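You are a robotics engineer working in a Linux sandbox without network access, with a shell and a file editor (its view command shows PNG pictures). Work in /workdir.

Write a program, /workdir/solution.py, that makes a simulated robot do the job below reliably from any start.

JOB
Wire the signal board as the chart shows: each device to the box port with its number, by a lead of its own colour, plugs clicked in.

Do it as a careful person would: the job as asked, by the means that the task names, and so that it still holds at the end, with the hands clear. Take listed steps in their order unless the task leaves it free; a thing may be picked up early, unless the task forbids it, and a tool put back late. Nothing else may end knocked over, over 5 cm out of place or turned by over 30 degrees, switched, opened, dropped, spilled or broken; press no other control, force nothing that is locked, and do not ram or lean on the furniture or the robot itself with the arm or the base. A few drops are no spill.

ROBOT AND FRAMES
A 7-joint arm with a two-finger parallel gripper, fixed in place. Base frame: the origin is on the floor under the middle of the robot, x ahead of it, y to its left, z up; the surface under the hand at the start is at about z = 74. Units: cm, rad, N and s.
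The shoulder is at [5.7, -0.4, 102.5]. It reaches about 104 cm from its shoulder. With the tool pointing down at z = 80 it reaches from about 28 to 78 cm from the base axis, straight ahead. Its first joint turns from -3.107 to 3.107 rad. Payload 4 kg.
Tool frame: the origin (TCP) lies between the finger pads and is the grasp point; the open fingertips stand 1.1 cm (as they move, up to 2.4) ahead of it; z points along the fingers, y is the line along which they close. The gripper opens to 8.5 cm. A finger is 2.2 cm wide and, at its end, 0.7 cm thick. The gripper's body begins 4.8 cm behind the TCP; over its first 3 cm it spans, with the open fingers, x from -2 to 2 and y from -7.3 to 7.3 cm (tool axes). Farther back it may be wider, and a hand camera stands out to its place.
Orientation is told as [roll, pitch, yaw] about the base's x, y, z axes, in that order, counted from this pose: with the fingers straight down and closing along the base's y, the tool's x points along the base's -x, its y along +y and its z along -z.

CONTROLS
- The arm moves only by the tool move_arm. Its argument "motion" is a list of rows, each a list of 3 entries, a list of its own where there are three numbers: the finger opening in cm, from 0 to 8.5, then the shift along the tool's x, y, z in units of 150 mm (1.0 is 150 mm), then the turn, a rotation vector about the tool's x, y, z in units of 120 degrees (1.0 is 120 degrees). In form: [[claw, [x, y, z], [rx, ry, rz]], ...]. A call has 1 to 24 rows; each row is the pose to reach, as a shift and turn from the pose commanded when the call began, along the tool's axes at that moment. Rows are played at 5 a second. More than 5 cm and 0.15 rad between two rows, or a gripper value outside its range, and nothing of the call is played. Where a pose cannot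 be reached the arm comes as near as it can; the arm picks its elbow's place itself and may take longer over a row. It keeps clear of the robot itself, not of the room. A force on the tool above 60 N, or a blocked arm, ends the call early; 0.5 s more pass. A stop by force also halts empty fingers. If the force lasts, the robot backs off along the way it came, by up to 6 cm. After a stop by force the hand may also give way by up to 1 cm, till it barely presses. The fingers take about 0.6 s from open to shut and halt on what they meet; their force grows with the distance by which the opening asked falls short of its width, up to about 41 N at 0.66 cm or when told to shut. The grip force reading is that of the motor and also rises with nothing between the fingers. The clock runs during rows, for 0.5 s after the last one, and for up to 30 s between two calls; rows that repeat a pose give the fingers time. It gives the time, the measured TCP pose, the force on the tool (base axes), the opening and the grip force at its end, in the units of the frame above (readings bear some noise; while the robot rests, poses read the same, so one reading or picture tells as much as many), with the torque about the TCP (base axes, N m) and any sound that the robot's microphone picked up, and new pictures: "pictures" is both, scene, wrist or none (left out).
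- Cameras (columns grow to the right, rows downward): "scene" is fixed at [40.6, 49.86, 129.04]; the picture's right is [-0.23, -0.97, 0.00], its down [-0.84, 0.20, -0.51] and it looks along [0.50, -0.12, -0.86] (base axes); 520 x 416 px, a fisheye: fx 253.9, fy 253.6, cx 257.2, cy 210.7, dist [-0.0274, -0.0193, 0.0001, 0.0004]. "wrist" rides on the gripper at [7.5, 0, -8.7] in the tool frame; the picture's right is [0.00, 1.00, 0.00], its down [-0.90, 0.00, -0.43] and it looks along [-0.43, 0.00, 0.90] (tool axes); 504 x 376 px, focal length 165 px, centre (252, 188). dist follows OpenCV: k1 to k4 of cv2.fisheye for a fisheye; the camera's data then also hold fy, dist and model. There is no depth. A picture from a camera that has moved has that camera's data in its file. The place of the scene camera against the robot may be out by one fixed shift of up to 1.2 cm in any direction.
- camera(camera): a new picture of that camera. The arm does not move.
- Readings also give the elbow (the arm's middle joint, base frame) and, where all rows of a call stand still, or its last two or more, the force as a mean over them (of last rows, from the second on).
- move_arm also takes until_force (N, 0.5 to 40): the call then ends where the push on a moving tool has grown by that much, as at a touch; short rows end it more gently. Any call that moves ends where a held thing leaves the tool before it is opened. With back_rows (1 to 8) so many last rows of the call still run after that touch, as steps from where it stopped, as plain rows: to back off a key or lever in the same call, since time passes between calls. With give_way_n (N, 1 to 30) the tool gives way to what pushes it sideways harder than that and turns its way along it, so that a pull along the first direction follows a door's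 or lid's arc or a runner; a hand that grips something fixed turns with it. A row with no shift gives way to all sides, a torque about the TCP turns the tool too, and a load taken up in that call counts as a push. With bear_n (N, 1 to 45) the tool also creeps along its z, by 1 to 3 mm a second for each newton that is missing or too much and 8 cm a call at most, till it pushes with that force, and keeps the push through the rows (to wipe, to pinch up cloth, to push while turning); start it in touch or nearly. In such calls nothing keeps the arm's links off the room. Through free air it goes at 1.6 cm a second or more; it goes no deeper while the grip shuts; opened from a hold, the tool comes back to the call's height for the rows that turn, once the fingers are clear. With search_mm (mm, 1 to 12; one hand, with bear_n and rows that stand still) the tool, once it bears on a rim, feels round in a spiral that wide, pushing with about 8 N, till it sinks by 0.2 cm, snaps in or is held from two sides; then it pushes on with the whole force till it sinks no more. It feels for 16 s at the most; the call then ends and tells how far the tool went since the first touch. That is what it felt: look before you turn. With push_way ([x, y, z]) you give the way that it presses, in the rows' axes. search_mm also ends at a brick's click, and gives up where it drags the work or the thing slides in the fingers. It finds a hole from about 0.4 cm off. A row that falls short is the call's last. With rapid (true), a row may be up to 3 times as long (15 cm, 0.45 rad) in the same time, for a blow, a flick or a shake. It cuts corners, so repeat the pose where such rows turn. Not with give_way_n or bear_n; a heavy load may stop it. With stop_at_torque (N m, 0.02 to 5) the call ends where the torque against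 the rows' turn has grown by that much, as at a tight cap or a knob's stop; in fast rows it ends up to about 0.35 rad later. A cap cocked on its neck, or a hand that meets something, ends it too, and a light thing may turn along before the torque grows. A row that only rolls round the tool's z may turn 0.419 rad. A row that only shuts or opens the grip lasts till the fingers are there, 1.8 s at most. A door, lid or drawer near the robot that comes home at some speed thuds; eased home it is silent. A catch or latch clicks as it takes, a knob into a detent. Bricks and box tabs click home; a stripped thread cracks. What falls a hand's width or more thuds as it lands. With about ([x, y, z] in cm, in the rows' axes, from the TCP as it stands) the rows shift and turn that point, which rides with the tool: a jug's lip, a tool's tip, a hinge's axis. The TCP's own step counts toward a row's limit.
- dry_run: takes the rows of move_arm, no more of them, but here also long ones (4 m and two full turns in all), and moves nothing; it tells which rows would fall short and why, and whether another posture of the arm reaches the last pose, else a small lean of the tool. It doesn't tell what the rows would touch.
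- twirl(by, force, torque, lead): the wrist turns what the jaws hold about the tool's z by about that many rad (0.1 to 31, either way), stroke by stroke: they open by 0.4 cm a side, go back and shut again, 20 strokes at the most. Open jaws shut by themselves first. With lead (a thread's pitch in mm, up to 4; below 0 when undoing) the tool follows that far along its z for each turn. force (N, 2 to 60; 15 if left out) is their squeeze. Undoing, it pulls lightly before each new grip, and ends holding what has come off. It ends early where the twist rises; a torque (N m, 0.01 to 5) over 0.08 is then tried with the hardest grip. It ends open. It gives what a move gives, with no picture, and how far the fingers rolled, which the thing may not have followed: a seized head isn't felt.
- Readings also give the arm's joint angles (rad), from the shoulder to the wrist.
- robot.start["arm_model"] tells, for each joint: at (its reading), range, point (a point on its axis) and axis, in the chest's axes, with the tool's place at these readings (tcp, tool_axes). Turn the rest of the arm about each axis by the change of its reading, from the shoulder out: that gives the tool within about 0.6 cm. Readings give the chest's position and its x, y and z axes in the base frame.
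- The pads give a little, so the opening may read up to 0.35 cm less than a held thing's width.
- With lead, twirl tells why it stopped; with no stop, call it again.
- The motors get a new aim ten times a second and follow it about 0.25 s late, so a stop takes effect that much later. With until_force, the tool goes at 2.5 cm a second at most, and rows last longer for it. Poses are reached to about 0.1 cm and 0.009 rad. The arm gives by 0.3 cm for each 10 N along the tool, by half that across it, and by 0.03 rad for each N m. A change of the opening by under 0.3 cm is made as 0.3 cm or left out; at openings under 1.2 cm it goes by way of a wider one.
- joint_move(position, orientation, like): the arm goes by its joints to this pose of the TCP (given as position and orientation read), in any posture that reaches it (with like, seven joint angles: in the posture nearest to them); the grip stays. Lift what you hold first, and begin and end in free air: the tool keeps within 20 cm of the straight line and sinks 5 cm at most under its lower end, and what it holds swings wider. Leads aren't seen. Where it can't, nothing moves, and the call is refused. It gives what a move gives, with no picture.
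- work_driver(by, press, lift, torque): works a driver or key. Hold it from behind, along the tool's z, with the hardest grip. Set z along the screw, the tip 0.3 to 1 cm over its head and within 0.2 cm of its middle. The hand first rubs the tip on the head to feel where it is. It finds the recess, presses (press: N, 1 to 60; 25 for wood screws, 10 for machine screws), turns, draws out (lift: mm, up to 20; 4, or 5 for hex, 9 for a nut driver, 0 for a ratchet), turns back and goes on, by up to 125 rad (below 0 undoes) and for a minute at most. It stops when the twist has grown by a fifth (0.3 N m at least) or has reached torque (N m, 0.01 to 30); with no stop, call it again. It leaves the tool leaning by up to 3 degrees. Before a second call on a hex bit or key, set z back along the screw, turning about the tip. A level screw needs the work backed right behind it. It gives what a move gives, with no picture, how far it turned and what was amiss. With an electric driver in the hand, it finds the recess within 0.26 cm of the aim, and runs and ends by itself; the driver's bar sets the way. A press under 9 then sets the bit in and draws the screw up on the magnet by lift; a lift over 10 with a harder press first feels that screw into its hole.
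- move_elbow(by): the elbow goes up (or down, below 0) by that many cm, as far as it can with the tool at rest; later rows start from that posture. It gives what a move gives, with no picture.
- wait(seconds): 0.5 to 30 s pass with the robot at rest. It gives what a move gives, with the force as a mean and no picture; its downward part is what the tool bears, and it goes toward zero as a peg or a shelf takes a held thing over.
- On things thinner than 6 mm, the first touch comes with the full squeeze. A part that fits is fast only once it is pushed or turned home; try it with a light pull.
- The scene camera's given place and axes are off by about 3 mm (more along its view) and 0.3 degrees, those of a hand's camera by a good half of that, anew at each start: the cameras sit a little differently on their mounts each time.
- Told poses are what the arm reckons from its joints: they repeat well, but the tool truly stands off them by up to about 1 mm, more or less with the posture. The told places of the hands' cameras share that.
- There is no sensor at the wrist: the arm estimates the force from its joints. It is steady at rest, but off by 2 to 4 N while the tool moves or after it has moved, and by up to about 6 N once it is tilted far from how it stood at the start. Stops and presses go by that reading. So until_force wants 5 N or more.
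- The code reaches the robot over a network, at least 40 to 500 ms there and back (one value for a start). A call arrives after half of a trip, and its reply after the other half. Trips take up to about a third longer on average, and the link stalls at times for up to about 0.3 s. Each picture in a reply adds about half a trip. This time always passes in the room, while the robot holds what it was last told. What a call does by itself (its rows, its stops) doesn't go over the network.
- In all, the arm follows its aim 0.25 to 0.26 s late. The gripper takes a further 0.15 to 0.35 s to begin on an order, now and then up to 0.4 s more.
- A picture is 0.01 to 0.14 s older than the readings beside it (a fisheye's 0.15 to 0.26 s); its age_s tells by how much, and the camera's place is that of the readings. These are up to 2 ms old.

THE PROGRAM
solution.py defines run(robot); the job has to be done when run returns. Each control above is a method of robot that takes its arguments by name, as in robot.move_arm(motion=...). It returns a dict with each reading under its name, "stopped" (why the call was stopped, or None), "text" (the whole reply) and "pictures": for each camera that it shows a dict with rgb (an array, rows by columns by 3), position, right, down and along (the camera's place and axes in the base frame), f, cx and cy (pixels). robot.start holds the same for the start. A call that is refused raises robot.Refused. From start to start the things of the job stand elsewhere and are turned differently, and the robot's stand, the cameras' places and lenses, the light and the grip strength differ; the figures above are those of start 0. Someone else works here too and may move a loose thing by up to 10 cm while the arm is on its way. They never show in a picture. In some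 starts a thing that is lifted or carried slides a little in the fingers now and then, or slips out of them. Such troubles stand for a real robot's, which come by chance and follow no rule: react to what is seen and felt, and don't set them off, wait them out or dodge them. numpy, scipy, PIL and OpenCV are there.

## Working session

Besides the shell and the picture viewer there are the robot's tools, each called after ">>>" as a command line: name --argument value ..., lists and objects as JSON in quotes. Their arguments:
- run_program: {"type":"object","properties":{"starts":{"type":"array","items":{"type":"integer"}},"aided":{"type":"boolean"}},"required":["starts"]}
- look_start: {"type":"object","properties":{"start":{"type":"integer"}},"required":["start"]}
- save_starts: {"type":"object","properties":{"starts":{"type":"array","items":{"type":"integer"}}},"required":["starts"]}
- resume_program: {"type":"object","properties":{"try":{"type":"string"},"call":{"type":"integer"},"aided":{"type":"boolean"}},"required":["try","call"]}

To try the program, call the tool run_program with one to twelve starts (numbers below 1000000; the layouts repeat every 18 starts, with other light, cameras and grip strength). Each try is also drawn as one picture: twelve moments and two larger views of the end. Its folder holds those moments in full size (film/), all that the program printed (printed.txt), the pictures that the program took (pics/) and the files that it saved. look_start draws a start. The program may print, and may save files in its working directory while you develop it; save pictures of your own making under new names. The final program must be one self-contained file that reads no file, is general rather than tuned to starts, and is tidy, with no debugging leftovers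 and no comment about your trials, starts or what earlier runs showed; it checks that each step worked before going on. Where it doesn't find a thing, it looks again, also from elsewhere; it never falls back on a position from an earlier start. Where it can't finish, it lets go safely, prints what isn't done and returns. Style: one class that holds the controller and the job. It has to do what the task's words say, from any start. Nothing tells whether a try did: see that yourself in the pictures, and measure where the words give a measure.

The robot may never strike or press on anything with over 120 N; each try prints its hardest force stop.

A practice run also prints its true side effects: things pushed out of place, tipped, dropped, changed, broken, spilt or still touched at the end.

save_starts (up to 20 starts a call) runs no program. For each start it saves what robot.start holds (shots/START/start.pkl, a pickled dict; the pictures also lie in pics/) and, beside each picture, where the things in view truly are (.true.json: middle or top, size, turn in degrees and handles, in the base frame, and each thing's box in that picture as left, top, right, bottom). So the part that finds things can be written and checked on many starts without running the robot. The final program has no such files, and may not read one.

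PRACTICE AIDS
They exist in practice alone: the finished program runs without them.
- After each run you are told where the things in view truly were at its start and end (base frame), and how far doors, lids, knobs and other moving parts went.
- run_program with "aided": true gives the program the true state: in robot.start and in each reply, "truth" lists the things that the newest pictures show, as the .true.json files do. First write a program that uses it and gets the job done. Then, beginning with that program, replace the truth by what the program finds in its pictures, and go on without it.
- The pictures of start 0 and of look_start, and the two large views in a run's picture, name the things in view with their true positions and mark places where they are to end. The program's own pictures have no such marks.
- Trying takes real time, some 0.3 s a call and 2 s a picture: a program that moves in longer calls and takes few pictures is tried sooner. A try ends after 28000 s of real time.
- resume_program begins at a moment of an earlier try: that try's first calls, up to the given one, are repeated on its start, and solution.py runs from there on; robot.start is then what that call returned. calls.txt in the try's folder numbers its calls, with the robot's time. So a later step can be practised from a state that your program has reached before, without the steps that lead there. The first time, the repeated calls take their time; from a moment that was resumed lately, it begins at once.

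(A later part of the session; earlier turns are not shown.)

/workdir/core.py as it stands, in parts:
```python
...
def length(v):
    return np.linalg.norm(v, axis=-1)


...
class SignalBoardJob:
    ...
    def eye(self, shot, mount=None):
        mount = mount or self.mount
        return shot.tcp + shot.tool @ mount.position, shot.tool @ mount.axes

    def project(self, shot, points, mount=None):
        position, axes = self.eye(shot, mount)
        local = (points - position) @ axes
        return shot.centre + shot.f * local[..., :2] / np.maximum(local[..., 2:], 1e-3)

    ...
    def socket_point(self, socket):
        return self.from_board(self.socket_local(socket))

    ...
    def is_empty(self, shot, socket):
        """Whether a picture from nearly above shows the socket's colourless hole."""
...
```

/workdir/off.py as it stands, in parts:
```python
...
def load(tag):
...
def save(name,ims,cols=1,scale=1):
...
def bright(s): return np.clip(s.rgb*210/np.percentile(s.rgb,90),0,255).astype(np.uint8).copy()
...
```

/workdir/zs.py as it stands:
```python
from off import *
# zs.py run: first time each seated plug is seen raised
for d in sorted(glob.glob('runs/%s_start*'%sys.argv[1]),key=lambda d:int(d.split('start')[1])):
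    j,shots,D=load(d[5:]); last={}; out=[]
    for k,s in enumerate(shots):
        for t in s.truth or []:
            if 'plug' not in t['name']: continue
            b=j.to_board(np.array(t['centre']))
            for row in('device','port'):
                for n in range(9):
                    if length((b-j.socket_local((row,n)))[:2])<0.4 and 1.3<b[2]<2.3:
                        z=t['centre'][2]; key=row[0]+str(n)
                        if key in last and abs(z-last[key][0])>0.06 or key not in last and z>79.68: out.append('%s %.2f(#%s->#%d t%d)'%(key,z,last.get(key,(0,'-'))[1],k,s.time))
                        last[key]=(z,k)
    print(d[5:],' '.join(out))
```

>>> run_program --starts '[29,30,31,32,34,35,36,37,38,40,43,51]' --aided true

```text
start 29: the program ran to its end; ended at 3674 s after 2278 calls; force stops 0; side effects: sb red4 lead a on the floor; sb red4 lead b on the floor; picture: runs/050_start29/film.png
truly, at the start (base frame, cm): yellow lead middle [78.9, 37.0, 74.3]; yellow plug middle [73.6, 28.4, 74.8], turned 88.0 degrees; yellow plug middle [76.7, 27.1, 74.8], turned 137.0 degrees; blue lead middle [55.6, 48.7, 74.5]; blue plug middle [48.8, 41.1, 74.8], turned 146.0 degrees; blue plug middle [51.8, 39.5, 74.8], turned 147.0 degrees; yellow lead middle [74.8, 45.0, 74.3]; yellow plug middle [68.5, 37.0, 74.8], turned 81.0 degrees; yellow plug middle [71.5, 35.4, 74.8], turned 131.0 degrees; blue lead middle [60.4, 47.1, 74.8]; blue plug middle [61.5, 37.6, 74.8], turned 0.0 degrees; blue plug middle [64.5, 38.2, 74.9], turned 13.0 degrees; red lead middle [40.2, 1.8, 74.3]; red plug middle [42.1, 11.7, 74.8], turned 162.0 degrees; red plug middle [45.3, 10.5, 74.8], turned 163.0 degrees; blue lead middle [76.4,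 -16.7, 74.3]
truly, at the end (base frame, cm): yellow lead middle [63.6, 26.9, 87.1]; yellow plug middle [56.2, 28.8, 79.6], turned 148.0 degrees; yellow plug middle [65.3, 20.4, 79.6], turned -70.0 degrees; blue lead middle [61.2, 30.2, 87.1]; blue plug middle [56.3, 24.6, 79.6], turned 143.0 degrees; blue plug middle [65.3, 28.8, 79.6], turned -66.0 degrees; yellow lead middle [63.3, 22.1, 86.3]; yellow plug middle [56.2, 20.4, 79.6], turned 156.0 degrees; yellow plug middle [65.3, 16.2, 79.6], turned -45.0 degrees; blue lead middle [58.9, 24.5, 84.3]; blue plug middle [65.3, 24.6, 79.6], turned -15.0 degrees; blue plug middle [56.2, 16.2, 79.6], turned 8.0 degrees; blue lead middle [58.1, 6.6, 84.0]; blue plug middle [48.9, 6.2, 76.1], turned 127.0 degrees; blue plug middle [56.3, 7.8, 79.6], turned -164.0 degrees; yellow lead middle [60.5, 1.7, 82.1]

start 30: the program ran to its end; ended at 1513 s after 774 calls; force stops 0; side effects: none; picture: runs/050_start30/film.png
truly, at the start (base frame, cm): yellow lead middle [75.9, 27.1, 74.4]; yellow plug middle [71.9, 17.8, 74.8], turned 166.0 degrees; yellow plug middle [75.1, 17.1, 74.8], turned 165.0 degrees; blue lead middle [44.3, 35.1, 74.3]; blue plug middle [44.5, 25.1, 74.8], turned 57.0 degrees; blue plug middle [47.8, 25.7, 74.8], turned 163.0 degrees; yellow lead middle [76.3, 33.9, 74.3]; yellow plug middle [69.6, 26.5, 74.8], turned 1.0 degrees; yellow plug middle [72.2, 24.8, 74.8], turned 123.0 degrees; blue lead middle [55.7, 37.9, 74.3]; blue plug middle [58.4, 28.2, 74.8], turned 72.0 degrees; blue plug middle [61.5, 29.7, 74.8], turned 177.0 degrees; red lead middle [41.8, 2.2, 74.3]; red plug middle [41.6, 12.4, 74.8], turned -162.0 degrees; red plug middle [45.0, 11.8,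 74.8], turned -35.0 degrees; blue lead middle [66.8, -34.8, 74.3]
truly, at the end (base frame, cm): yellow lead middle [63.6, -1.5, 84.6]; yellow plug middle [65.3, -2.3, 79.6], turned 100.0 degrees; yellow plug middle [56.2, -6.4, 79.6], turned -67.0 degrees; blue lead middle [64.4, 15.9, 81.5]; blue plug middle [56.2, 14.6, 79.6], turned 90.0 degrees; blue plug middle [65.3, 18.8, 79.6], turned -44.0 degrees; yellow lead middle [64.1, 17.2, 86.3]; yellow plug middle [56.3, 18.7, 79.6], turned 138.0 degrees; yellow plug middle [65.3, 10.4, 79.6], turned -42.0 degrees; blue lead middle [61.0, 14.2, 84.4]; blue plug middle [56.2, 6.2, 79.6], turned 137.0 degrees; blue plug middle [65.3, 14.6, 79.6], turned -72.0 degrees; red lead middle [60.5, -0.3, 82.0]; red plug middle [56.2, 2.1, 79.6], turned -87.0 degrees; red plug middle [65.3, 2.0, 79.6], turned -80.0 degrees; blue lead middle [63.2, -10.4, 85.2]
Every device is wired to its port.

start 31: the program ran to its end; ended at 1570 s after 683 calls; force stops 0; side effects: none; picture: runs/050_start31/film.png
truly, at the start (base frame, cm): yellow lead middle [58.4, 38.3, 75.0]; yellow plug middle [60.6, 28.7, 74.8], turned -165.0 degrees; yellow plug middle [63.8, 29.6, 74.8], turned -167.0 degrees; blue lead middle [33.4, 47.2, 74.3]; blue plug middle [35.4, 37.4, 74.8], turned 68.0 degrees; blue plug middle [38.6, 38.6, 74.8], turned 173.0 degrees; yellow lead middle [62.1, 51.6, 74.3]; yellow plug middle [63.6, 41.5, 74.8], turned 128.0 degrees; yellow plug middle [66.8, 42.6, 74.8], turned 177.0 degrees; blue lead middle [56.0, 46.9, 74.3]; blue plug middle [54.4, 37.0, 74.8], turned 60.0 degrees; blue plug middle [57.8, 37.0, 74.8], turned 175.0 degrees; red lead middle [34.0, -2.3, 74.3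]; red plug middle [32.3, 7.6, 74.8], turned -152.0 degrees; red plug middle [35.7, 7.6, 74.8], turned -26.0 degrees; blue lead middle [56.6, -23.1, 74.3]
truly, at the end (base frame, cm): yellow lead middle [53.2, 27.0, 87.1]; yellow plug middle [55.3, 20.5, 79.6], turned 154.0 degrees; yellow plug middle [46.2, 28.8, 79.6], turned 140.0 degrees; blue lead middle [51.3, 30.0, 81.7]; blue plug middle [46.2, 24.6, 79.6], turned 92.0 degrees; blue plug middle [55.3, 28.9, 79.6], turned -61.0 degrees; yellow lead middle [53.3, 21.9, 86.8]; yellow plug middle [46.3, 20.4, 79.6], turned 163.0 degrees; yellow plug middle [55.3, 16.2, 79.6], turned -54.0 degrees; blue lead middle [49.8, 23.2, 82.5]; blue plug middle [55.3, 24.6, 79.6], turned -159.0 degrees; blue plug middle [46.3, 16.2, 79.6], turned 135.0 degrees; red lead middle [54.2, 13.8, 82.4]; red plug middle [55.3, 12.0, 79.6], turned -36.0 degrees; red plug middle [46.2, 12.0, 79.6], turned 142.0 degrees; blue lead middle [47.1, 2.1, 83.7]
Every device is wired to its port.

start 32: the program ran to its end; ended at 1271 s after 606 calls; force stops 0; side effects: none; picture: runs/050_start32/film.png
truly, at the start (base frame, cm): yellow lead middle [65.8, 33.3, 74.3]; yellow plug middle [69.3, 24.2, 74.8], turned 109.0 degrees; yellow plug middle [72.4, 25.5, 74.8], turned -171.0 degrees; blue lead middle [41.5, 46.1, 74.3]; blue plug middle [43.5, 36.2, 74.8], turned 68.0 degrees; blue plug middle [46.7, 37.4, 74.8], turned 173.0 degrees; yellow lead middle [74.9, 42.9, 74.3]; yellow plug middle [69.3, 34.4, 74.8], turned -17.0 degrees; yellow plug middle [72.4, 33.1, 74.8], turned 133.0 degrees; blue lead middle [51.9, 41.5, 74.3]; blue plug middle [51.1, 31.5, 74.8], turned 52.0 degrees; blue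 plug middle [54.5, 31.8, 74.8], turned 157.0 degrees; red lead middle [42.5, -1.8, 74.3]; red plug middle [37.8, 6.7, 74.8], turned -112.0 degrees; red plug middle [40.8, 8.3, 74.8], turned -15.0 degrees; blue lead middle [68.1, -16.0, 74.4]
truly, at the end (base frame, cm): yellow lead middle [58.9, 22.7, 85.5]; yellow plug middle [51.2, 23.8, 79.6], turned 141.0 degrees; yellow plug middle [60.3, 15.4, 79.6], turned -48.0 degrees; blue lead middle [58.7, 22.6, 82.0]; blue plug middle [51.3, 19.6, 79.6], turned 87.0 degrees; blue plug middle [60.3, 23.8, 79.6], turned -57.0 degrees; yellow lead middle [58.5, 16.6, 86.7]; yellow plug middle [51.3, 15.4, 79.6], turned 146.0 degrees; yellow plug middle [60.3, 11.1, 79.6], turned -51.0 degrees; blue lead middle [55.9, 18.4, 82.0]; blue plug middle [51.2, 11.2, 79.6], turned 142.0 degrees; blue plug middle [60.3, 19.6, 79.6], turned -68.0 degrees; red lead middle [56.8, 11.9, 84.8]; red plug middle [51.3, 7.1, 79.6], turned -87.0 degrees; red plug middle [60.3, 7.0, 79.6], turned -112.0 degrees; blue lead middle [59.0, 0.5, 87.7]
Every device is wired to its port.

start 34: the program ran to its end; ended at 1532 s after 724 calls; force stops 0; side effects: none; picture: runs/050_start34/film.png
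truly, at the start (base frame, cm): yellow lead middle [62.0, 43.5, 74.3]; yellow plug middle [60.3, 33.6, 74.8], turned 100.0 degrees; yellow plug middle [63.7, 33.6, 74.8], turned 161.0 degrees; blue lead middle [40.5, 43.4, 74.3]; blue plug middle [43.6, 33.9, 74.8], turned 74.0 degrees; blue plug middle [46.6, 35.5, 74.8], turned 180.0 degrees; yellow lead middle [73.8, 41.5, 74.3]; yellow plug middle [70.8, 31.9, 74.8], turned 102.0 degrees; yellow plug middle [74.2, 31.4, 74.8], turned 152.0 degrees; blue lead middle [51.7, 42.1, 74.3]; blue plug middle [51.3, 32.0, 74.8], turned 54.0 degrees; blue plug middle [54.6, 32.5, 74.8], turned 159.0 degrees; red lead middle [39.7, -1.5, 74.3]; red plug middle [37.4, 8.1, 74.8], turned -135.0 degrees; red plug middle [40.8, 8.2, 74.8], turned -72.0 degrees; blue lead middle [62.0, -29.5, 74.3]
truly, at the end (base frame, cm): yellow lead middle [58.4, 16.5, 86.9]; yellow plug middle [51.2, 15.4, 79.6], turned 146.0 degrees; yellow plug middle [60.3, 11.2, 79.6], turned -51.0 degrees; blue lead middle [55.7, 24.7, 82.3]; blue plug middle [51.3, 19.6, 79.6], turned 86.0 degrees; blue plug middle [60.3, 23.8, 79.6], turned 26.0 degrees; yellow lead middle [58.6, 3.3, 84.2]; yellow plug middle [51.2, -1.4, 79.6], turned 119.0 degrees; yellow plug middle [60.3, 2.8, 79.6], turned -61.0 degrees; blue lead middle [55.0, 19.0, 82.1]; blue plug middle [51.2, 11.2, 79.6], turned 134.0 degrees; blue plug middle [60.3, 19.6, 79.6], turned -55.0 degrees; red lead middle [56.2, 10.4, 86.7]; red plug middle [51.2, 7.0, 79.6], turned -89.0 degrees; red plug middle [60.3, 7.0, 79.6], turned -66.0 degrees; blue lead middle [58.9, 1.2, 87.4]
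Every device is wired to its port.

start 35: the program ran to its end; ended at 2173 s after 1080 calls; force stops 0; side effects: none; picture: runs/050_start35/film.png
truly, at the start (base frame, cm): yellow lead middle [72.0, 38.5, 74.3]; yellow plug middle [70.3, 28.6, 74.8], turned 100.0 degrees; yellow plug middle [73.7, 28.6, 74.8], turned 161.0 degrees; blue lead middle [50.2, 36.5, 74.3]; blue plug middle [49.6, 26.4, 74.8], turned 53.0 degrees; blue plug middle [53.0, 26.8, 74.8], turned 158.0 degrees; yellow lead middle [85.2, 31.8, 74.3]; yellow plug middle [90.1, 23.0, 74.8], turned 148.0 degrees; yellow plug middle [92.7, 25.1, 74.8], turned -162.0 degrees; blue lead middle [62.4, 37.1, 74.3]; blue plug middle [62.1, 27.1, 74.8], turned 55.0 degrees; blue plug middle [65.5, 27.6, 74.8], turned 160.0 degrees; red lead middle [52.7, -11.1, 74.3]; red plug middle [49.2, -1.7, 74.8], turned -146.0 degrees; red plug middle [52.5, -0.9, 74.8], turned -7.0 degrees; blue lead middle [75.3, -26.2, 74.3]
truly, at the end (base frame, cm): yellow lead middle [64.7, 12.2, 84.4]; yellow plug middle [61.2, 18.8, 79.6], turned 150.0 degrees; yellow plug middle [70.3, 10.4, 79.6], turned -82.0 degrees; blue lead middle [66.4, 20.6, 81.9]; blue plug middle [61.3, 14.7, 79.6], turned 97.0 degrees; blue plug middle [70.3, 18.8, 79.6], turned -64.0 degrees; yellow lead middle [68.4, 11.8, 86.8]; yellow plug middle [61.2, 10.4, 79.6], turned 144.0 degrees; yellow plug middle [70.3, 6.3, 79.6], turned -55.0 degrees; blue lead middle [65.4, 13.3, 81.5]; blue plug middle [61.2, 6.2, 79.6], turned 124.0 degrees; blue plug middle [70.3, 14.6, 79.6], turned -33.0 degrees; red lead middle [66.2, 6.5, 85.8]; red plug middle [61.3, 2.1, 79.6], turned -91.0 degrees; red plug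 middle [70.3, 2.0, 79.6], turned -131.0 degrees; blue lead middle [69.2, -4.2, 86.9]
Every device is wired to its port.

start 36: the program ran to its end; ended at 1491 s after 732 calls; force stops 0; side effects: none; picture: runs/050_start36/film.png
truly, at the start (base frame, cm): yellow lead middle [69.1, 34.3, 74.3]; yellow plug middle [68.3, 24.2, 74.8], turned 111.0 degrees; yellow plug middle [71.7, 24.6, 74.8], turned 153.0 degrees; blue lead middle [43.0, 41.1, 74.3]; blue plug middle [38.2, 32.3, 74.8], turned 28.0 degrees; blue plug middle [41.4, 31.2, 74.8], turned 133.0 degrees; yellow lead middle [71.3, 43.4, 74.5]; yellow plug middle [70.0, 33.3, 74.8], turned -7.0 degrees; yellow plug middle [73.7, 33.5, 74.8], turned 5.0 degrees; blue lead middle [49.6, 42.2, 74.3]; blue plug middle [48.5, 32.2, 74.8], turned 50.0 degrees; blue plug middle [51.8, 32.4, 74.8], turned 155.0 degrees; red lead middle [40.3, 2.4, 74.3]; red plug middle [37.0, 12.0, 74.8], turned -144.0 degrees; red plug middle [40.4, 12.5, 74.8], turned -17.0 degrees; blue lead middle [70.0, -22.1, 74.3]
truly, at the end (base frame, cm): yellow lead middle [57.2, 16.4, 85.8]; yellow plug middle [60.3, 11.1, 79.6], turned -178.0 degrees; yellow plug middle [51.2, 15.4, 79.6], turned 141.0 degrees; blue lead middle [56.8, 24.5, 81.1]; blue plug middle [51.2, 19.5, 79.6], turned 98.0 degrees; blue plug middle [60.3, 23.8, 79.6], turned -47.0 degrees; yellow lead middle [54.3, 17.9, 82.5]; yellow plug middle [51.2, 23.8, 79.6], turned 136.0 degrees; yellow plug middle [60.4, 15.4, 79.6], turned -61.0 degrees; blue lead middle [55.9, 19.0, 81.0]; blue plug middle [51.1, 11.1, 79.6], turned 136.0 degrees; blue plug middle [60.3, 19.6, 79.6], turned -67.0 degrees; red lead middle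 [56.1, 11.6, 86.1]; red plug middle [51.3, 7.1, 79.6], turned -88.0 degrees; red plug middle [60.3, 7.1, 79.6], turned -83.0 degrees; blue lead middle [58.8, 0.7, 87.4]
Every device is wired to its port.

start 37: the program ran to its end; ended at 1601 s after 728 calls; force stops 0; side effects: none; picture: runs/050_start37/film.png
truly, at the start (base frame, cm): yellow lead middle [62.1, 52.5, 74.3]; yellow plug middle [60.5, 42.5, 74.8], turned 110.0 degrees; yellow plug middle [63.9, 42.6, 74.8], turned 160.0 degrees; blue lead middle [40.1, 52.4, 74.3]; blue plug middle [37.8, 42.6, 74.8], turned 43.0 degrees; blue plug middle [41.2, 42.4, 74.8], turned 148.0 degrees; yellow lead middle [73.6, 54.6, 74.3]; yellow plug middle [72.8, 44.6, 74.8], turned 115.0 degrees; yellow plug middle [76.1, 44.9, 74.8], turned 164.0 degrees; blue lead middle [53.0, 56.3, 74.3]; blue plug middle [52.6, 46.2, 74.8], turned 54.0 degrees; blue plug middle [56.0, 46.7, 74.8], turned 159.0 degrees; red lead middle [37.6, 11.8, 74.3]; red plug middle [36.4, 21.9, 74.8], turned -156.0 degrees; red plug middle [39.8, 21.7, 74.8], turned -29.0 degrees; blue lead middle [62.6, -19.8, 74.3]
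truly, at the end (base frame, cm): yellow lead middle [58.4, 27.3, 85.9]; yellow plug middle [51.2, 25.4, 79.6], turned 155.0 degrees; yellow plug middle [60.3, 21.2, 79.6], turned -42.0 degrees; blue lead middle [55.5, 35.5, 85.7]; blue plug middle [51.2, 29.6, 79.6], turned 85.0 degrees; blue plug middle [60.3, 33.8, 79.6], turned -50.0 degrees; yellow lead middle [58.7, 13.4, 84.8]; yellow plug middle [51.3, 8.6, 79.6], turned 157.0 degrees; yellow plug middle [60.3, 12.8, 79.6], turned -43.0 degrees; blue lead middle [56.3, 23.7, 84.0]; blue plug middle [51.3, 21.2, 79.6], turned 124.0 degrees; blue plug middle [60.3, 29.6, 79.6], turned -111.0 degrees; red lead middle [57.1, 20.9, 87.1]; red plug middle [60.3, 17.0, 79.6], turned -49.0 degrees; red plug middle [51.3, 17.0, 79.6], turned 155.0 degrees; blue lead middle [59.2, 11.8, 86.1]
Every device is wired to its port.

start 38: the program ran to its end; ended at 1618 s after 775 calls; force stops 0; side effects: none; picture: runs/050_start38/film.png
truly, at the start (base frame, cm): yellow lead middle [62.5, 38.3, 74.3]; yellow plug middle [60.3, 28.5, 74.8], turned 107.0 degrees; yellow plug middle [63.7, 28.3, 74.8], turned 156.0 degrees; blue lead middle [40.4, 38.8, 74.3]; blue plug middle [40.6, 28.8, 74.8], turned 57.0 degrees; blue plug middle [43.9, 29.4, 74.8], turned 162.0 degrees; yellow lead middle [67.5, 42.0, 74.3]; yellow plug middle [67.8, 31.9, 74.8], turned 121.0 degrees; yellow plug middle [71.1, 32.5, 74.8], turned 170.0 degrees; blue lead middle [55.6, 36.5, 74.3]; blue plug middle [53.3, 26.7, 74.8], turned 43.0 degrees; blue plug middle [56.7, 26.5, 74.8], turned 148.0 degrees; red lead middle [37.2, -5.5, 74.3]; red plug middle [36.9, 4.7, 74.8], turned -161.0 degrees; red plug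 middle [40.2, 4.2, 74.8], turned -34.0 degrees; blue lead middle [62.0, -34.6, 74.3]
truly, at the end (base frame, cm): yellow lead middle [58.6, 12.4, 84.9]; yellow plug middle [51.2, 10.4, 79.6], turned 144.0 degrees; yellow plug middle [60.3, 6.2, 79.6], turned -53.0 degrees; blue lead middle [56.8, 19.7, 80.6]; blue plug middle [51.3, 14.7, 79.6], turned 94.0 degrees; blue plug middle [60.3, 18.8, 79.6], turned -41.0 degrees; yellow lead middle [58.7, -1.5, 84.7]; yellow plug middle [51.2, -6.4, 79.6], turned 122.0 degrees; yellow plug middle [60.3, -2.2, 79.6], turned -79.0 degrees; blue lead middle [56.3, 8.5, 84.0]; blue plug middle [51.2, 6.2, 79.6], turned 125.0 degrees; blue plug middle [60.3, 14.6, 79.6], turned -84.0 degrees; red lead middle [55.6, 6.9, 85.0]; red plug middle [51.3, 2.1, 79.6], turned -92.0 degrees; red plug middle [60.3, 2.0, 79.6], turned -138.0 degrees; blue lead middle [59.2, -3.5, 86.4]
Every device is wired to its port.

start 40: the program ran to its end; ended at 1260 s after 651 calls; force stops 0; side effects: none; picture: runs/050_start40/film.png
truly, at the start (base frame, cm): yellow lead middle [57.0, 43.5, 74.3]; yellow plug middle [55.3, 33.5, 74.8], turned 100.0 degrees; yellow plug middle [58.7, 33.5, 74.8], turned 161.0 degrees; blue lead middle [34.0, 33.6, 74.3]; blue plug middle [31.5, 23.8, 74.8], turned 42.0 degrees; blue plug middle [34.9, 23.6, 74.8], turned 147.0 degrees; yellow lead middle [69.9, 31.9, 74.3]; yellow plug middle [65.4, 22.8, 74.8], turned 93.0 degrees; yellow plug middle [68.7, 21.8, 74.8], turned 143.0 degrees; blue lead middle [49.9, 42.5, 74.3]; blue plug middle [48.5, 32.5, 74.8], turned 48.0 degrees; blue plug middle [51.9, 32.6, 74.8], turned 153.0 degrees; red lead middle [35.4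, 5.5, 74.3]; red plug middle [34.0, 15.6, 74.8], turned -155.0 degrees; red plug middle [37.4, 15.4, 74.8], turned -29.0 degrees; blue lead middle [62.4, -22.6, 74.3]
truly, at the end (base frame, cm): yellow lead middle [50.0, 16.8, 84.8]; yellow plug middle [46.2, 23.8, 79.6], turned 146.0 degrees; yellow plug middle [55.3, 15.5, 79.6], turned -83.0 degrees; blue lead middle [54.6, 21.3, 81.3]; blue plug middle [46.2, 19.6, 79.6], turned 84.0 degrees; blue plug middle [55.3, 23.8, 79.6], turned -45.0 degrees; yellow lead middle [53.2, 17.2, 86.2]; yellow plug middle [46.2, 15.4, 79.6], turned 145.0 degrees; yellow plug middle [55.3, 11.3, 79.6], turned -28.0 degrees; blue lead middle [52.1, 18.6, 83.2]; blue plug middle [46.2, 11.2, 79.6], turned 119.0 degrees; blue plug middle [55.3, 19.6, 79.6], turned -88.0 degrees; red lead middle [45.2, 15.8, 83.1]; red plug middle [46.2, 7.1, 79.6], turned -150.0 degrees; red plug middle [36.7, 15.0, 75.3], turned 134.0 degrees; blue lead middle [62.4, -22.6, 74.3]

start 43: the program ran to its end; ended at 3607 s after 1951 calls; force stops 0; side effects: none; picture: runs/050_start43/film.png
truly, at the start (base frame, cm): yellow lead middle [72.0, 33.5, 74.3]; yellow plug middle [70.3, 23.5, 74.8], turned 100.0 degrees; yellow plug middle [73.7, 23.5, 74.8], turned 161.0 degrees; blue lead middle [53.8, 34.4, 74.3]; blue plug middle [55.5, 24.5, 74.8], turned 66.0 degrees; blue plug middle [58.7, 25.7, 74.8], turned 171.0 degrees; yellow lead middle [82.5, 28.8, 74.3]; yellow plug middle [79.6, 19.1, 74.8], turned 103.0 degrees; yellow plug middle [83.0, 18.7, 74.8], turned 153.0 degrees; blue lead middle [64.4, 33.8, 74.3]; blue plug middle [63.4, 23.8, 74.8], turned 50.0 degrees; blue plug middle [66.8, 24.1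, 74.8], turned 156.0 degrees; red lead middle [51.1, -3.6, 74.3]; red plug middle [49.1, 6.3, 74.8], turned -151.0 degrees; red plug middle [52.5, 6.4, 74.8], turned -25.0 degrees; blue lead middle [79.5, -30.3, 74.8]
truly, at the end (base frame, cm): yellow lead middle [68.2, 5.0, 81.5]; yellow plug middle [70.3, 1.2, 79.7], turned 55.0 degrees; blue plug middle [61.2, 1.2, 79.9], turned -146.0 degrees; yellow lead middle [64.4, 5.9, 81.5]; yellow plug middle [70.3, 5.4, 79.6], turned 152.0 degrees; blue lead middle [67.6, 9.5, 82.9]; blue plug middle [70.3, 13.8, 79.6], turned 64.0 degrees; red lead middle [63.9, -2.7, 86.8]; red plug middle [61.2, -3.0, 79.7], turned 157.0 degrees; red plug middle [70.2, -3.0, 79.6], turned -6.0 degrees; blue lead middle [64.2, -14.3, 84.1]; blue plug middle [61.1, -7.2, 79.6], turned 88.0 degrees; yellow lead middle [63.2, -13.4, 82.5]; yellow plug middle [70.3, -11.5, 79.6], turned 16.0 degrees; yellow plug middle [61.2, -19.8, 79.6], turned 98.0 degrees; blue lead middle [69.7, -15.6, 82.0]

start 51: the program ran to its end; ended at 1963 s after 967 calls; force stops 0; side effects: none; picture: runs/050_start51/film.png
truly, at the start (base frame, cm): yellow lead middle [77.0, 38.5, 74.3]; yellow plug middle [75.3, 28.5, 74.8], turned 100.0 degrees; yellow plug middle [78.7, 28.5, 74.8], turned 161.0 degrees; blue lead middle [61.4, 40.4, 74.3]; blue plug middle [56.8, 31.5, 74.8], turned 29.0 degrees; blue plug middle [60.0, 30.5, 74.8], turned 134.0 degrees; yellow lead middle [82.9, 28.7, 74.3]; yellow plug middle [80.5, 18.9, 74.8], turned 105.0 degrees; yellow plug middle [83.8, 18.6, 74.8], turned 155.0 degrees; blue lead middle [69.7, 40.7, 74.3]; blue plug middle [67.3, 30.9, 74.8], turned 43.0 degrees; blue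 plug middle [70.7, 30.6, 74.8], turned 148.0 degrees; red lead middle [52.5, 4.0, 74.3]; red plug middle [53.4, 14.1, 74.8], turned -167.0 degrees; red plug middle [56.7, 13.2, 74.8], turned -41.0 degrees; blue lead middle [76.9, -36.5, 74.3]
truly, at the end (base frame, cm): yellow lead middle [74.8, 9.0, 82.0]; yellow plug middle [66.3, 10.4, 79.6], turned 139.0 degrees; yellow plug middle [75.3, 6.2, 79.6], turned -66.0 degrees; blue lead middle [71.5, 20.0, 81.6]; blue plug middle [66.3, 14.6, 79.6], turned 94.0 degrees; blue plug middle [75.3, 18.8, 79.6], turned -59.0 degrees; yellow lead middle [71.7, -0.9, 87.3]; yellow plug middle [75.3, -2.2, 79.6], turned 119.0 degrees; yellow plug middle [66.2, -6.4, 79.6], turned 94.0 degrees; blue lead middle [69.5, 13.9, 81.9]; blue plug middle [66.3, 6.3, 79.6], turned 167.0 degrees; blue plug middle [75.3, 14.6, 79.6], turned -44.0 degrees; red lead middle [73.8, 5.3, 82.4]; red plug middle [75.3, 1.9, 79.6], turned -78.0 degrees; red plug middle [66.2, 2.0, 79.6], turned 143.0 degrees; blue lead middle [72.9, -4.3, 86.5]
Every device is wired to its port.
```

```bash
cd /workdir; python3 sm.py 050 29 40 43 | cut -c1-900
```

```text
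== start 29 
 w0@27/59s pick(crude) play failed: [54.77 -5.31 83.7 ] [-0.48  0.73 -0.42  1.61  0.12  0.87  1.28] ['stopped in row 9: the arm was b !locked; commanded pose is now measured one#11 h-0 d1:1/4 B(-8.7 3 h140 p-28) p0:1/3 
 w1@124/257s pick(crude) set set h+2 d3:3/2 B(-11.7 13 h-179 p-56) e e p1:2/3 
 w2@221/466s pick(crude) e set h+1 d0:1/3 B(-8.4 5 h169 p-36) x p2:2/2 
 w3@320/687s pick(crude) set h+6 d2:1/2 B(-9.2 3 h167 p-23) p3:1/4 
 w4@391/855s pick(crude) !fingers did not close on plug alone#66 SLIP !t tool; commanded pose is now measured one#68 HEARD thud, thud call 421 e e !no red lead could be found#212 e e e e !no red lead could be found#342 e e !no red lead could be found#472 e e e !no red lead could be found#602 e e e e !no red lead could be found#732 e e e !no red lead could be found#862 
 w5@2038/3176s pick(crude) pick set h+2 d6:7/3 B(-7.1 -3 h-154 p-38) p5:2/3 
 w6@2129/3361s pick(crude) set h+1 d8:1/3 e B(-3.3 -21 h-172 p-21) p6:2/8 
 w7@2220/3552s pick(crude) set h+4 d5:6/2 STOPPED
== start 40 
 w0@26/53s pick h-1 d1:1/4 B(-8.4 12 h112 p-24) p0:1/4 SNAG 6.5 True [-5.3  0.4  3.1] #14 SNAG 11.0 True [-5.4 -1.   3.3] #14 PRESS ('port', 0) #14/5 NOCLICK PRESS ('device', 1) #14/5 NOCLICK 
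 w1@117/243s pick h-1 d3:1/3 B(-6.6 -5 h163 p-41) p1:1/3 
 w2@172/359s pick(crude) set h+0 d0:1/2 B(-6.9 12 h152 p-37) p2:3/3 
 w3@249/520s pick(crude) set h+1 d2:1/3 B(-8.4 -0 h169 p-35) p3:2/4 
 w4@324/679s pick e h+0 e d4:1/2 e e B(-11.0 8 h-157 p-25) e e e !there is no way to socket#44 e set e e B(-10.6 1 h-120 p-16) e e e !there is no way to socket#46 e set e e B(-9.5 -5 h-103 p0) e e e !there is no way to socket#48 e set e e B(-10.9 6 h-145 p-25) e e e !there is no way to socket#50 e set B:none#50 B(-10.3   0.8  1.3 h-121 p-13) e HEARD pop call 452 e h+3 e d4:2/10 NOCLICK !plug has turned in fingers#51 e set e e e e e e e e e h-1 e d4:1/2 e e B(-9.0 7 h-140 p-23) e e e !there is no way to socket#61 e set e e B(-10.2 1 h-120 p-11) e e e !there is no way to socket#63 e set e e B(-11.1 8 h-146 p-23) e e e !there is no way to socket#65 e set e e B(-9.4 -5 h-102 p0) e e e !there is no way to socket#67 e set B:none#67 B(-11.7   0.6  1.0 h-125 p -6) e HEARD pop call 632 e h-1 e d4:1/2 STOPPED
== start 43 
 w0@26/53s pick(crude) set SLIP !t tool; commanded pose is now measured one#14 h-3 d7:1/3 B(-7.4 -19 h-94 p0)crude set B(-12.5 -14 h-122 p0) p8:1/3 
 w1@132/260s pick pick e h-1 d5:1/3 B(-9.2 -14 h-168 p-25) x p7:1/3 SNAG 6.5 False [-3.8 -6.2 -0.7] #33 PRESS ('port', 7) #33/5 NOCLICK PRESS ('device', 5) #33/5 NOCLICK 
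 w2@252/495s pick(crude) set h+0 d8:1/4 B(-7.5 -11 h-149 p-38) p6:2/3 
 w3@327/645s pick(crude) drawn set SLIP !t tool; commanded pose is now measured one#52 h+3 d6:1/2 e B(-7.4 -7 h-145 p-40) p5:1/3 
 w4@442/878s pick(crude) set HEARD thud call 492 SLIP !t tool; commanded pose is now measured one#78 SLIP !t tool; commanded pose is now measured one#83 e h+0 x d4:3/3 B(-8.5 8 h-169 p-33) p4:2/3 
 w5@607/1171s pick(crude) set h+0 d2:1/3 B(-14.1 17 h-170 p-6) p3:2/3 
 w6@682/1323s pick(crude) set set set h+0 d0:1/3 B(-8.8 10 h164 p-42) x p2:1/3 
 w7@808/1557s pick h+0 d3:7/3 B(-8.2 15 h-170 p-40) p1:2/3 
 w8@878/1685s pick h-0 d1:1/3 B(-6.5 7 h153 p-37) p0:1/3 EMPTY ('device', 3) #136 looked #139 e B:none#157 tail(9 -1 17) HEARD pop call 1002 HEARD pop, thud, thud call 1003 SLIP !t tool; commanded pose is now measured one#157 EMPTY ('device', 1) #160 EMPTY ('device', 6) #161 looked #163 e e B:none#181 unseen bend -1.0 #181 MET !fingers met something beside plug#181 B:none#199 unseen bend -1.0 #199 HEARD pop call 1106 HEARD pop, pop call 1107 h?#200 d6:1(s2.83)/4 NOCLICK !plug has turned in fingers#200 HEARD pop call 1129 set EMPTY ('port', 4) #202 EMPTY ('device', 4) #203 looked #206 h+7 d6:1/10 NOCLICK d6:1/10 NOCLICK d6:1/10 NOCLICK d6:1/10 NOCLICK !plug did not click in#214 set drawn h-4 e d4:8(s0.65)/3 B(-12.3 10 h50 p0)crude set B(-9.5 11 h48 p0) p4:1(s0.41)/3 SNAG -5.0 True [ 0.6 -2.4  2.8] #244 PRESS ('port', 4) #244/5 NOCLICK SNAG -5.0 False [ 3.4  0.3 -2.2] #244 SNAG 0.0 False [
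```

```bash
cd /workdir && python3 sm.py 050 30 31 32 34 35 36 37 38 51 | grep -E "==|!|none|SNAG|HEARD|SLIP|crude set B| x |h\?|NOCLICK" | cut -c1-420; python3 zs.py 050 | cut -c1-250
```

```text
== start 30 
 w0@27/51s pick h+2 d1:1/2 B(-11.8 13 h124 p-25) p0:2/3 SNAG 6.5 True [-4.   1.7 -0.1] #14 SNAG 11.0 True [-2.6  2.1 -1.1] #14 PRESS ('port', 0) #14/5 NOCLICK PRESS ('device', 1) #14/5 NOCLICK 
 w2@175/348s pick(crude) e MET !fingers met something beside plug#23 set e set set h-6 d0:1/2 B(-6.4 17 h98 p-25)crude set B(-10.7 20 h116 p-7) p2:1/3 
 w7@573/1132s pick h+4 d5:1/3 B(-7.2 -9 h142 p-6)crude set B(-9.1 -2 h120 p0) p7:3/8 
 w8@654/1293s pick(crude) set h+0 d7:1/3 e B(-6.9 -9 h-140 p-29)crude set B(-8.3 -14 h-131 p-23) p8:1/3 looked #112 END 18
== start 31 
 w2@160/366s pick e MET !fingers met something beside plug#26 h+0 d0:3(s0.31)/2 B(-5.5 10 h-178 p-43)crude set B(-11.1 18 h132 p-23) p2:2/3 
 w3@249/568s pick(crude) set e h+1 d2:9/2 B(-6.7 3 h170 p-14)crude set B(-8.0 10 h115 p-23) p3:5/2 
 w7@525/1204s pick h-2 d5:1/2 B(-6.6 -10 h173 p-19)crude set B(-10.3 1 h88 p0) p7:1(s1.01)/2 
== start 32 
 w1@78/168s pick e h+1 d3:1/2 B(-8.2 -3 h166 p-36) SLIP !t tool; commanded pose is now measured one#22 B(-8.1 -4 h170 p-34) p1:1/3 
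 w2@149/312s pick h+2 d0:1/2 B(-6.7 12 h149 p-29)crude set B(-8.6 18 h110 p-16) p2:1/2 
 w8@520/1097s pick e h+0 d7:1/3 B(-6.1 -19 h172 p-19)crude set B(-15.5 -13 h117 p0) p8:1/3 looked #79 END 18
== start 34 
 w0@26/57s pick h-0 d1:1/3 B(-9.9 7 h149 p-24) x p0:1/10 NOCLICK !plug has turned in fingers#14 set e B:none#18 unseen bend -1.0 #18 HEARD pop call 134 h+7 d1:1/3 B:none#21 unseen bend -1.0 #21 HEARD pop call 161 h+4 d1:1/3 B(-7.4 4 h127 p-24) p0:1/2 
== start 35 
 w3@210/447s pick(crude) e set h+1 d2:1/3 B(-6.5 3 h167 p-24)crude set B(-9.2 10 h120 p-18) p3:1/3 
 w5@349/748s pick h-0 d6:1/6 B(-6.4 -19 h177 p-18)crude set B(-11.2 -8 h80 p0) MET !fingers met something beside plug#56 B(-11.0 -8 h83 p0)crude e set B(-11.6 -14 h87 p-7) p5:2/8 
 w6@463/990s pick(crude) pick pick(crude) pick set h+0 d8:1/3 B(-10.8 -9 h-165 p-25) p6:2/3 SNAG 0.0 False [-1.6  4.1  0.4] #80 PRESS ('port', 6) #80/5 NOCLICK PRESS ('device', 8) #80/5 NOCLICK 
 w7@586/1233s pick(crude) set set h+0 d5:1/3 B(-8.8 -13 h167 p-34) p7:2/3 SNAG 0.0 False [-1.6  6.5 -0.3] #92 PRESS ('port', 7) #92 HEARD pop call 679/5 NOCLICK EMPTY ('device', 8) #93 looked #98 PRESS ('device', 5) #98/5 NOCLICK B(8.1 -24 h-78 p0)crude set B(-7.3 -17 h-130 p-13)crude set B(-7.0 -12 h-149 p-14)crude set B(-8.0 -7 h-170 p-23) d8:1/3 
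 w8@787/1630s pick(crude) set set h-0 x x x x !plug did not click in#116 set h-4 d7:1/8 e B(-7.3 -10 h-154 p-37) e p8:2/4 looked #136 END 18
== start 36 
 w3@231/491s pick e h+3 d2:1/8 B:none#56 tail(-20 5 -4) HEARD pop call 314 h+4 x d2:1/7 B(-8.4 6 h137 p-15) p3:9/4 
 w8@633/1303s pick(crude) set h-0 d7:1/3 B(-4.9 -19 h-171 p-29)crude set B(-9.2 -12 h132 p-24) p8:2/3 looked #103 END 18
== start 37 
 w4@301/690s pick MET !fingers met something beside plug#46 set h+1 d4:1/2 B(-8.2 -8 h173 p-37) p4:2/3 
 w6@462/1049s pick(crude) drawn h+0 d8:9/10 NOCLICK d8:1/6 B(-6.7 -7 h-165 p-29) p6:3/4 
== start 38 
 w2@139/307s pick h+1 d0:1/3 B(-5.7 7 h177 p-46)crude set B(-8.9 18 h121 p-25) p2:2/3 
 w6@411/886s pick h-0 d8:1/3 B(-13.9 -25 h172 p-8) p6:2/3 SNAG 6.5 True [0.9 2.9 1.4] #58 SNAG 0.0 False [4.2 4.4 2.8] #58 PRESS ('port', 6) #58 HEARD pop call 475/5 NOCLICK EMPTY ('device', 8) #59 looked #64 B:none#66 unseen bend -1.0 #66 HEARD pop call 510 h-5 d8:1/2 B(-9.6 -13 h175 p-12) p6:1(s1.31)/10 NOCLICK p6:3(s1.0)/6 NOCLICK !plug has turned in fingers#69 set B(-1.7 -23 h26 p0) p6:1(s0.3)/3 
== start 51 
 w2@185/400s pick HEARD thud call 199 SLIP !t tool; commanded pose is now measured one#32 h-1 d0:1/3 B:none#58 unseen bend -1.0 #58 HEARD pop call 282 h-1 d0:1/3 B(-7.5 20 h98 p-9) !plug slipped out of fingers#61 SLIP B(-7.4 20 h95 p-10) p2:1/5 
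 w3@337/686s pick pick(crude) SLIP !plug slipped out of fingers#69 set h+0 d2:1/3 B(-6.3 -2 h178 p-20)crude HEARD thud call 417 SLIP !t tool; commanded pose is now measured one#78 B:none#86 unseen bend -1.0 #86 HEARD pop call 441 h-2 d2:1/3 B(-7.9 6 h168 p-34) p3:1/4 
 w4@483/988s pick(crude) MET !fingers met something beside plug#92 h-2 d4:1/6 B(-6.8 -5 h162 p-27) p4:2/3 
 w5@552/1131s pick(crude) e MET !fingers met something beside plug#102 set h+3 d6:6/4 B(-8.6 -17 h-171 p-33) p5:1/3 
 w7@723/1491s pick(crude) set set set h+0 e x d5:1/5 B(-6.7 -11 h165 p-43) p7:1/3 
050_start29 
050_start30 p6 79.70(#-->#79 t1141) d8 79.70(#77->#79 t1141)
050_start31 
050_start32 
050_start34 
050_start35 
050_start36 d3 79.70(#36->#37 t577) d3 79.60(#57->#58 t742)
050_start37 
050_start38 
050_start40 
050_start43 p8 79.70(#-->#26 t267) d4 79.70(#-->#92 t1176) p0 79.70(#157->#158 t1921) d4 79.80(#181->#182 t2011) p3 79.70(#240->#245 t2836) d4 79.60(#199->#245 t2836) d4 79.70(#277->#283 t3226) d3 79.70(#286->#293 t3280) d3 79.90(#293->#296 t3310) p0
050_start51 d2 79.70(#78->#79 t861) d2 79.60(#86->#88 t940)
```

```bash
cd /workdir && sed -n '/CHECKPOINT w4/,$p' runs/050_start40/log.txt | cut -c1-200 | head -32; echo; sed -n '/CHECKPOINT w4/,$p' runs/050_start29/log.txt | cut -c1-260 | head -22
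```

```text
[  679  568] CHECKPOINT w4 call 324
[  679  568] insertion ('device', 4) -90.0 4.39 #38
[  684  572] chosen red [-12.1    8.13  -3.2 ] 90.0 True 1.0 #39
[  688  576] measured [-12.2    8.12   0.8 ] [87.63 -0.  ] 0.91 #41
[  699  582] closing #41
[  700  583] grip 1.56 41.6 [-0.61  0.03  1.75] [ 0.47 -0.    0.88] [62.    0.    0.    0.62 -0.1   2.9   3.18] [87.81 62.17 -0.29] #41
[  702  584] insertion ('device', 4) -90.0 4.37 #41
[  704  587] elbow [-1.06  1.29 -0.81  2.29 -0.45  0.35  2.5 ] -> [-0.86  1.12 -0.51  2.3  -0.98  0.58  3.06] [ 0.02 -0.05 -0.04] 2.1s
[  718  602] HANGS 0.89 [ 0.5  -0.75] [-10.82   8.     2.5 ] #42
[  718  602] hanging #42
[  719  603] elbow [-1.77 -0.3  -1.6   1.79 -0.34  1.36 -1.33] -> [-1.96 -0.14 -1.97  1.79 -0.17  1.3  -1.54] [0.   0.   0.01] 1.7s
[  734  620] PECKS ('device', 4) -0.06 [-0.42] [0. 0.] 6 #42
[  737  623] PUSH True -0.57/9 -1.10/10 [-0.02 -0.01] [-0.05  0.  ] #42
[  748  629] elbow [-2.93 -0.68 -2.08  1.74 -0.89  1.56 -0.46] -> [-3.05 -0.59 -2.32  1.74 -0.79  1.44 -0.56] [-0.01  0.04 -0.03] 1.7s
[  754  632] elbow [-1.57 -0.62 -2.12  2.15 -0.32  0.81 -0.88] -> [-1.93 -0.46 -2.65  2.15  0.08  0.76 -1.32] [-0.01  0.01 -0.03] 2.1s
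[  755  634] measured [-10.96   7.64   1.33] [-157.34  -25.87] 0.94 #44
[  755  634] FREE END [-10.82   8.  ] (array([-10.96,   7.64,   1.33]), array([-157.34,  -25.87]), True) | B(-11.1   7.6  1.4 h-160 p-21) via (2 11 12)(1 14 10) bend 1.0 #44
[  757  635] elbow [-1.77 -0.6  -2.61  1.88 -0.07  0.94 -1.36] -> [-1.85 -0.58 -2.72  1.89  0.01  0.94 -1.44] [-0.01 -0.01  0.  ] 2.0s
[  763  638] closing #44
[  765  640] grip 1.56 42.0 [-0.1   0.06  2.  ] [-0.91  0.    0.4 ] [-24.     0.   -15.     0.9   -0.1    2.9    1.74] [ 16.31   2.81 -13.69] #44
[  766  641] insertion ('port', 4) -90.0 0.14 #44
[  767  643] elbow [-2.16 -0.56 -2.67  2.2   0.01  0.46 -0.3 ] -> [-2.29 -0.53 -2.84  2.2   0.19  0.47 -0.48] [ 0.01  0.   -0.02] 1.4s
[  768  643] elbow [-2.29 -0.53 -2.84  2.2   0.19  0.47 -0.48] -> [-2.29 -0.53 -2.84  2.2   0.19  0.47 -0.48] [-0.01 -0.01 -0.01] 0.9s
[  768  643] TROUBLE there is no way to the socket #44
[  772  648] elbow [-2.19 -0.44 -2.72  2.15  0.11  0.61 -0.37] -> [-2.39 -0.42 -2.97  2.16  0.29  0.62 -0.56] [ 0.01 -0.02 -0.04] 1.7s
[  782  657] set down [-10.37   0.39  -2.52] -124.66 0.0 3.43 #44
[  783  658] elbow [-2.48 -0.47 -2.55  2.2  -0.37  0.61  1.15] -> [-2.59 -0.44 -2.71  2.2  -0.24  0.58  1.02] [ 0.01 -0.01 -0.01] 1.6s
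[  787  661] elbow [-2.34 -0.26 -2.2   2.35 -0.32  0.71  0.38] -> [-2.54 -0.22 -2.44  2.36 -0.21  0.68  0.26] [0.01 0.01 0.01] 1.6s
[  789  663] measured [-10.56   0.7    1.1 ] [-120.42  -16.78] 0.94 #46
[  789  664] FREE END [-10.37   0.39] (array([-10.56,   0.7 ,   1.1 ]), array([-120.42,  -16.78]), True) | B(-10.6   0.7  1.2 h-121 p-13) via (-0 12 9)(-2 13 7) bend 1.0 #46
[  791  664] elbow [-2.25 -0.26 -2.54  2.29 -0.24  0.7  -0.1 ] -> [-2.26 -0.26 -2.54  2.29 -0.24  0.7  -0.1 ] [ 0.01 -0.03  0.  ] 1.9s
[  796  667] closing #46

[  855  724] CHECKPOINT w4 call 391
[  855  725] insertion ('device', 4) 145.0 2.65 #61
[  860  729] chosen red [-12.96  -1.15  -3.2 ] 70.0 False -1.0 #62
[  867  737] measured [-13.05  -1.27   0.8 ] [74.57 -0.  ] 0.73 #64
[  874  743] cable 0.68 9.25 2.5 0.3 -6.15 #66
[  881  746] closing #66
[  882  748] grip 0.15 44.8 [0.92 0.08 2.37] [ 0.91 -0.   -0.42] -25.0 [ 74.58 -24.92   0.17] #66
[  882  748] TROUBLE the fingers did not close on the plug alone #66
[  886  750] insertion ('device', 4) 145.0 2.65 #66
[  892  755] measured [-14.46  -0.72   0.8 ] [70.22 -0.  ] 0.78 #68
[  901  759] closing #68
[  903  760] grip 0.8 44.6 [3.44 0.04 1.89] [-1.   -0.    0.01] [ 0.    0.    0.    0.62  3.35  1.3  10.76] [-109.58   -0.4     0.4 ] #68
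[  905  763] play failed: [42.96 14.57 79.6 ] [ 0.89  0.69  0.74  2.03 -0.73  0.7  -1.58] ['stopped in row 1: the held thing left the tool; the commanded pose is now the measured one']
[  905  763] TROUBLE the hand was stopped on its way: stopped in row 1: the held thing left the tool; the commanded pose is now the measured one #68
[  910  769] insertion ('device', 4) 145.0 2.65 #68
[  915  774] HEARD thud, thud call 421
[ 1014  851] elbow [ 1.36  0.56  0.84  2.09 -0.41  0.61 -0.8 ] -> [ 0.85  0.45  0.12  2.06  0.26  0.58 -1.46] [0.06 0.04 0.04] 3.0s
[ 1229 1006] elbow [ 1.04  0.51  0.78  1.99 -0.5   0.38  0.03] -> [ 0.76  0.44  0.38  1.98  0.08  0.34 -0.52] [ 0.01 -0.04  0.  ] 2.8s
[ 1315 1069] TROUBLE no red lead could be found #212
[ 1319 1070] insertion ('device', 4) 145.0 2.65 #212
[ 1381 1105] elbow [ 1.41  0.59  0.92  2.08 -0.49  0.64 -0.71] -> [ 1.13  0.48  0.5   2.07 -0.08  0.57 -1.12] [0.04 0.01 0.04] 2.4s
[ 1462 1154] elbow [ 1.36  0.56  0.84  2.09 -0.41  0.6  -0.8 ] -> [ 1.18  0.49  0.57  2.08 -0.14  0.55 -1.07] [ 0.03 -0.01  0.02] 2.1s
```

```bash
cd /workdir && cat shots.py; python3 shots.py 050_start29 1 3 60 62 63 66 68 69; sed -n '405,424p' runs/050_start29/calls.txt | tr '\n' ';'
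```

```text
from off import *
# shots.py run scale cols ids...
j,shots,D=load(sys.argv[1]); ims=[]
for k in sys.argv[4:]:
    im=bright(shots[int(k)])[:300].copy(); cv2.putText(im,k,(5,20),0,0.6,(255,0,255),2); ims.append(im)
save('s',ims,int(sys.argv[3]),float(sys.argv[2]))
405 882.4 s move_arm;406 884.2 s move_arm;407 885.7 s move_arm;408 889.4 s move_arm;409 889.6 s camera;410 891.6 s move_arm;411 891.9 s camera;412 897.4 s move_arm;413 898.9 s move_arm;414 900.8 s move_arm;415 902.6 s move_arm;416 903.9 s move_arm;417 905.1 s move_arm;418 906.5 s move_arm;419 908.4 s move_arm;420 910.0 s move_arm;421 914.8 s move_arm;422 915.1 s camera;423 916.9 s move_arm;424 917.1 s camera;
```

View /workdir/v/s.png

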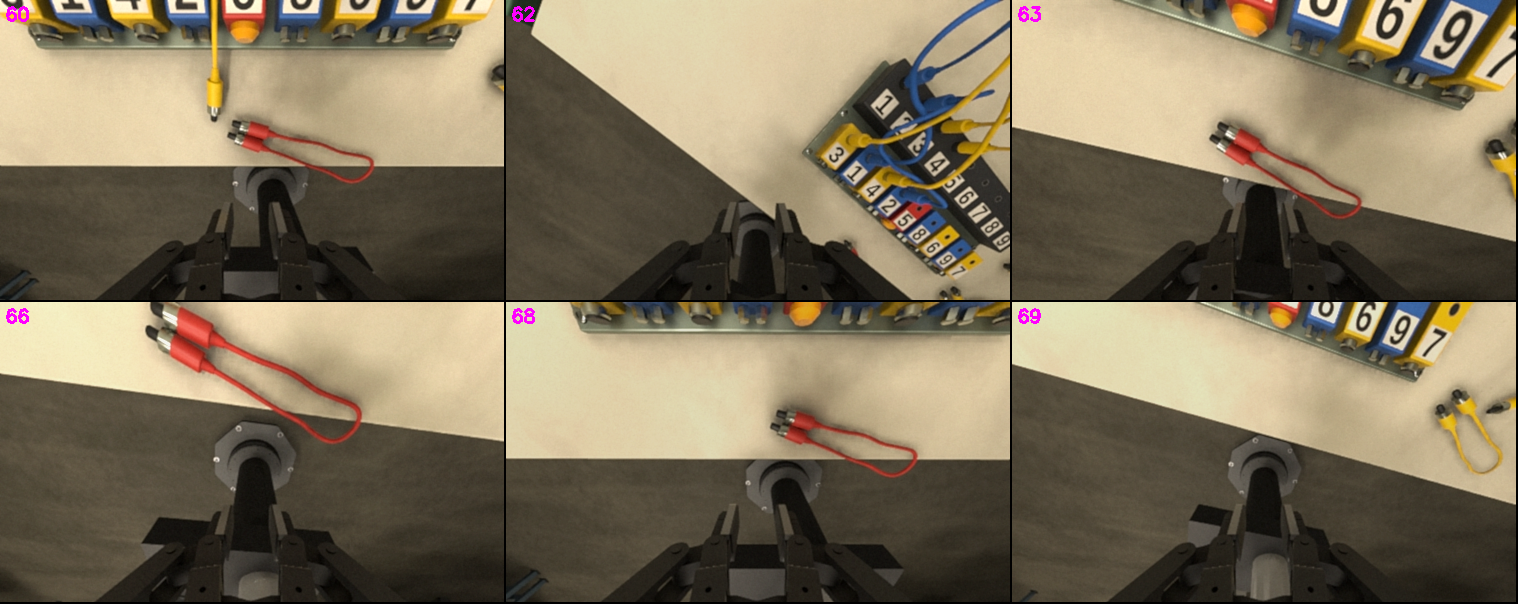

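```bash
cd /workdir && python3 - <<'EOF'
from off import *
j,shots,D=load('050_start43'); ims=[]
P=j.socket_point(('device',3))
for k in range(134,140):
    s=shots[k]; x,y=j.project(s,P).astype(int); im=cv2.copyMakeBorder(bright(s),40,40,40,40,0)[max(y,0):max(y,0)+80,max(x,0):max(x,0)+80].copy()
    im=cv2.resize(im,None,fx=3,fy=3,interpolation=cv2.INTER_CUBIC); cv2.circle(im,(121,121),17,(255,0,255),1); cv2.putText(im,str(k),(5,20),0,0.6,(255,0,255),2); ims.append(im)
    print(k,j.is_empty(s,('device',3)),(j.eye(s)[0]-P).round(),[t['centre'] for t in s.truth if 'plug' in t['name'] and length(np.array(t['centre'])-P)<3])
save('s',ims,6)
EOF
```

```text
134 False [ 4. 15. 29.] [[61.2, 1.2, 79.6]]
135 False [ 4.  7. 29.] [[61.2, 1.2, 79.6]]
136 True [ 4. -0. 29.] [[61.2, 1.2, 79.6]]
137 False [ 4. -8. 29.] [[61.2, 1.2, 79.6]]
138 False [  4. -15.  29.] [[61.2, 1.2, 79.6]]
139 False [  4. -23.  29.] [[61.2, 1.2, 79.6]]
```

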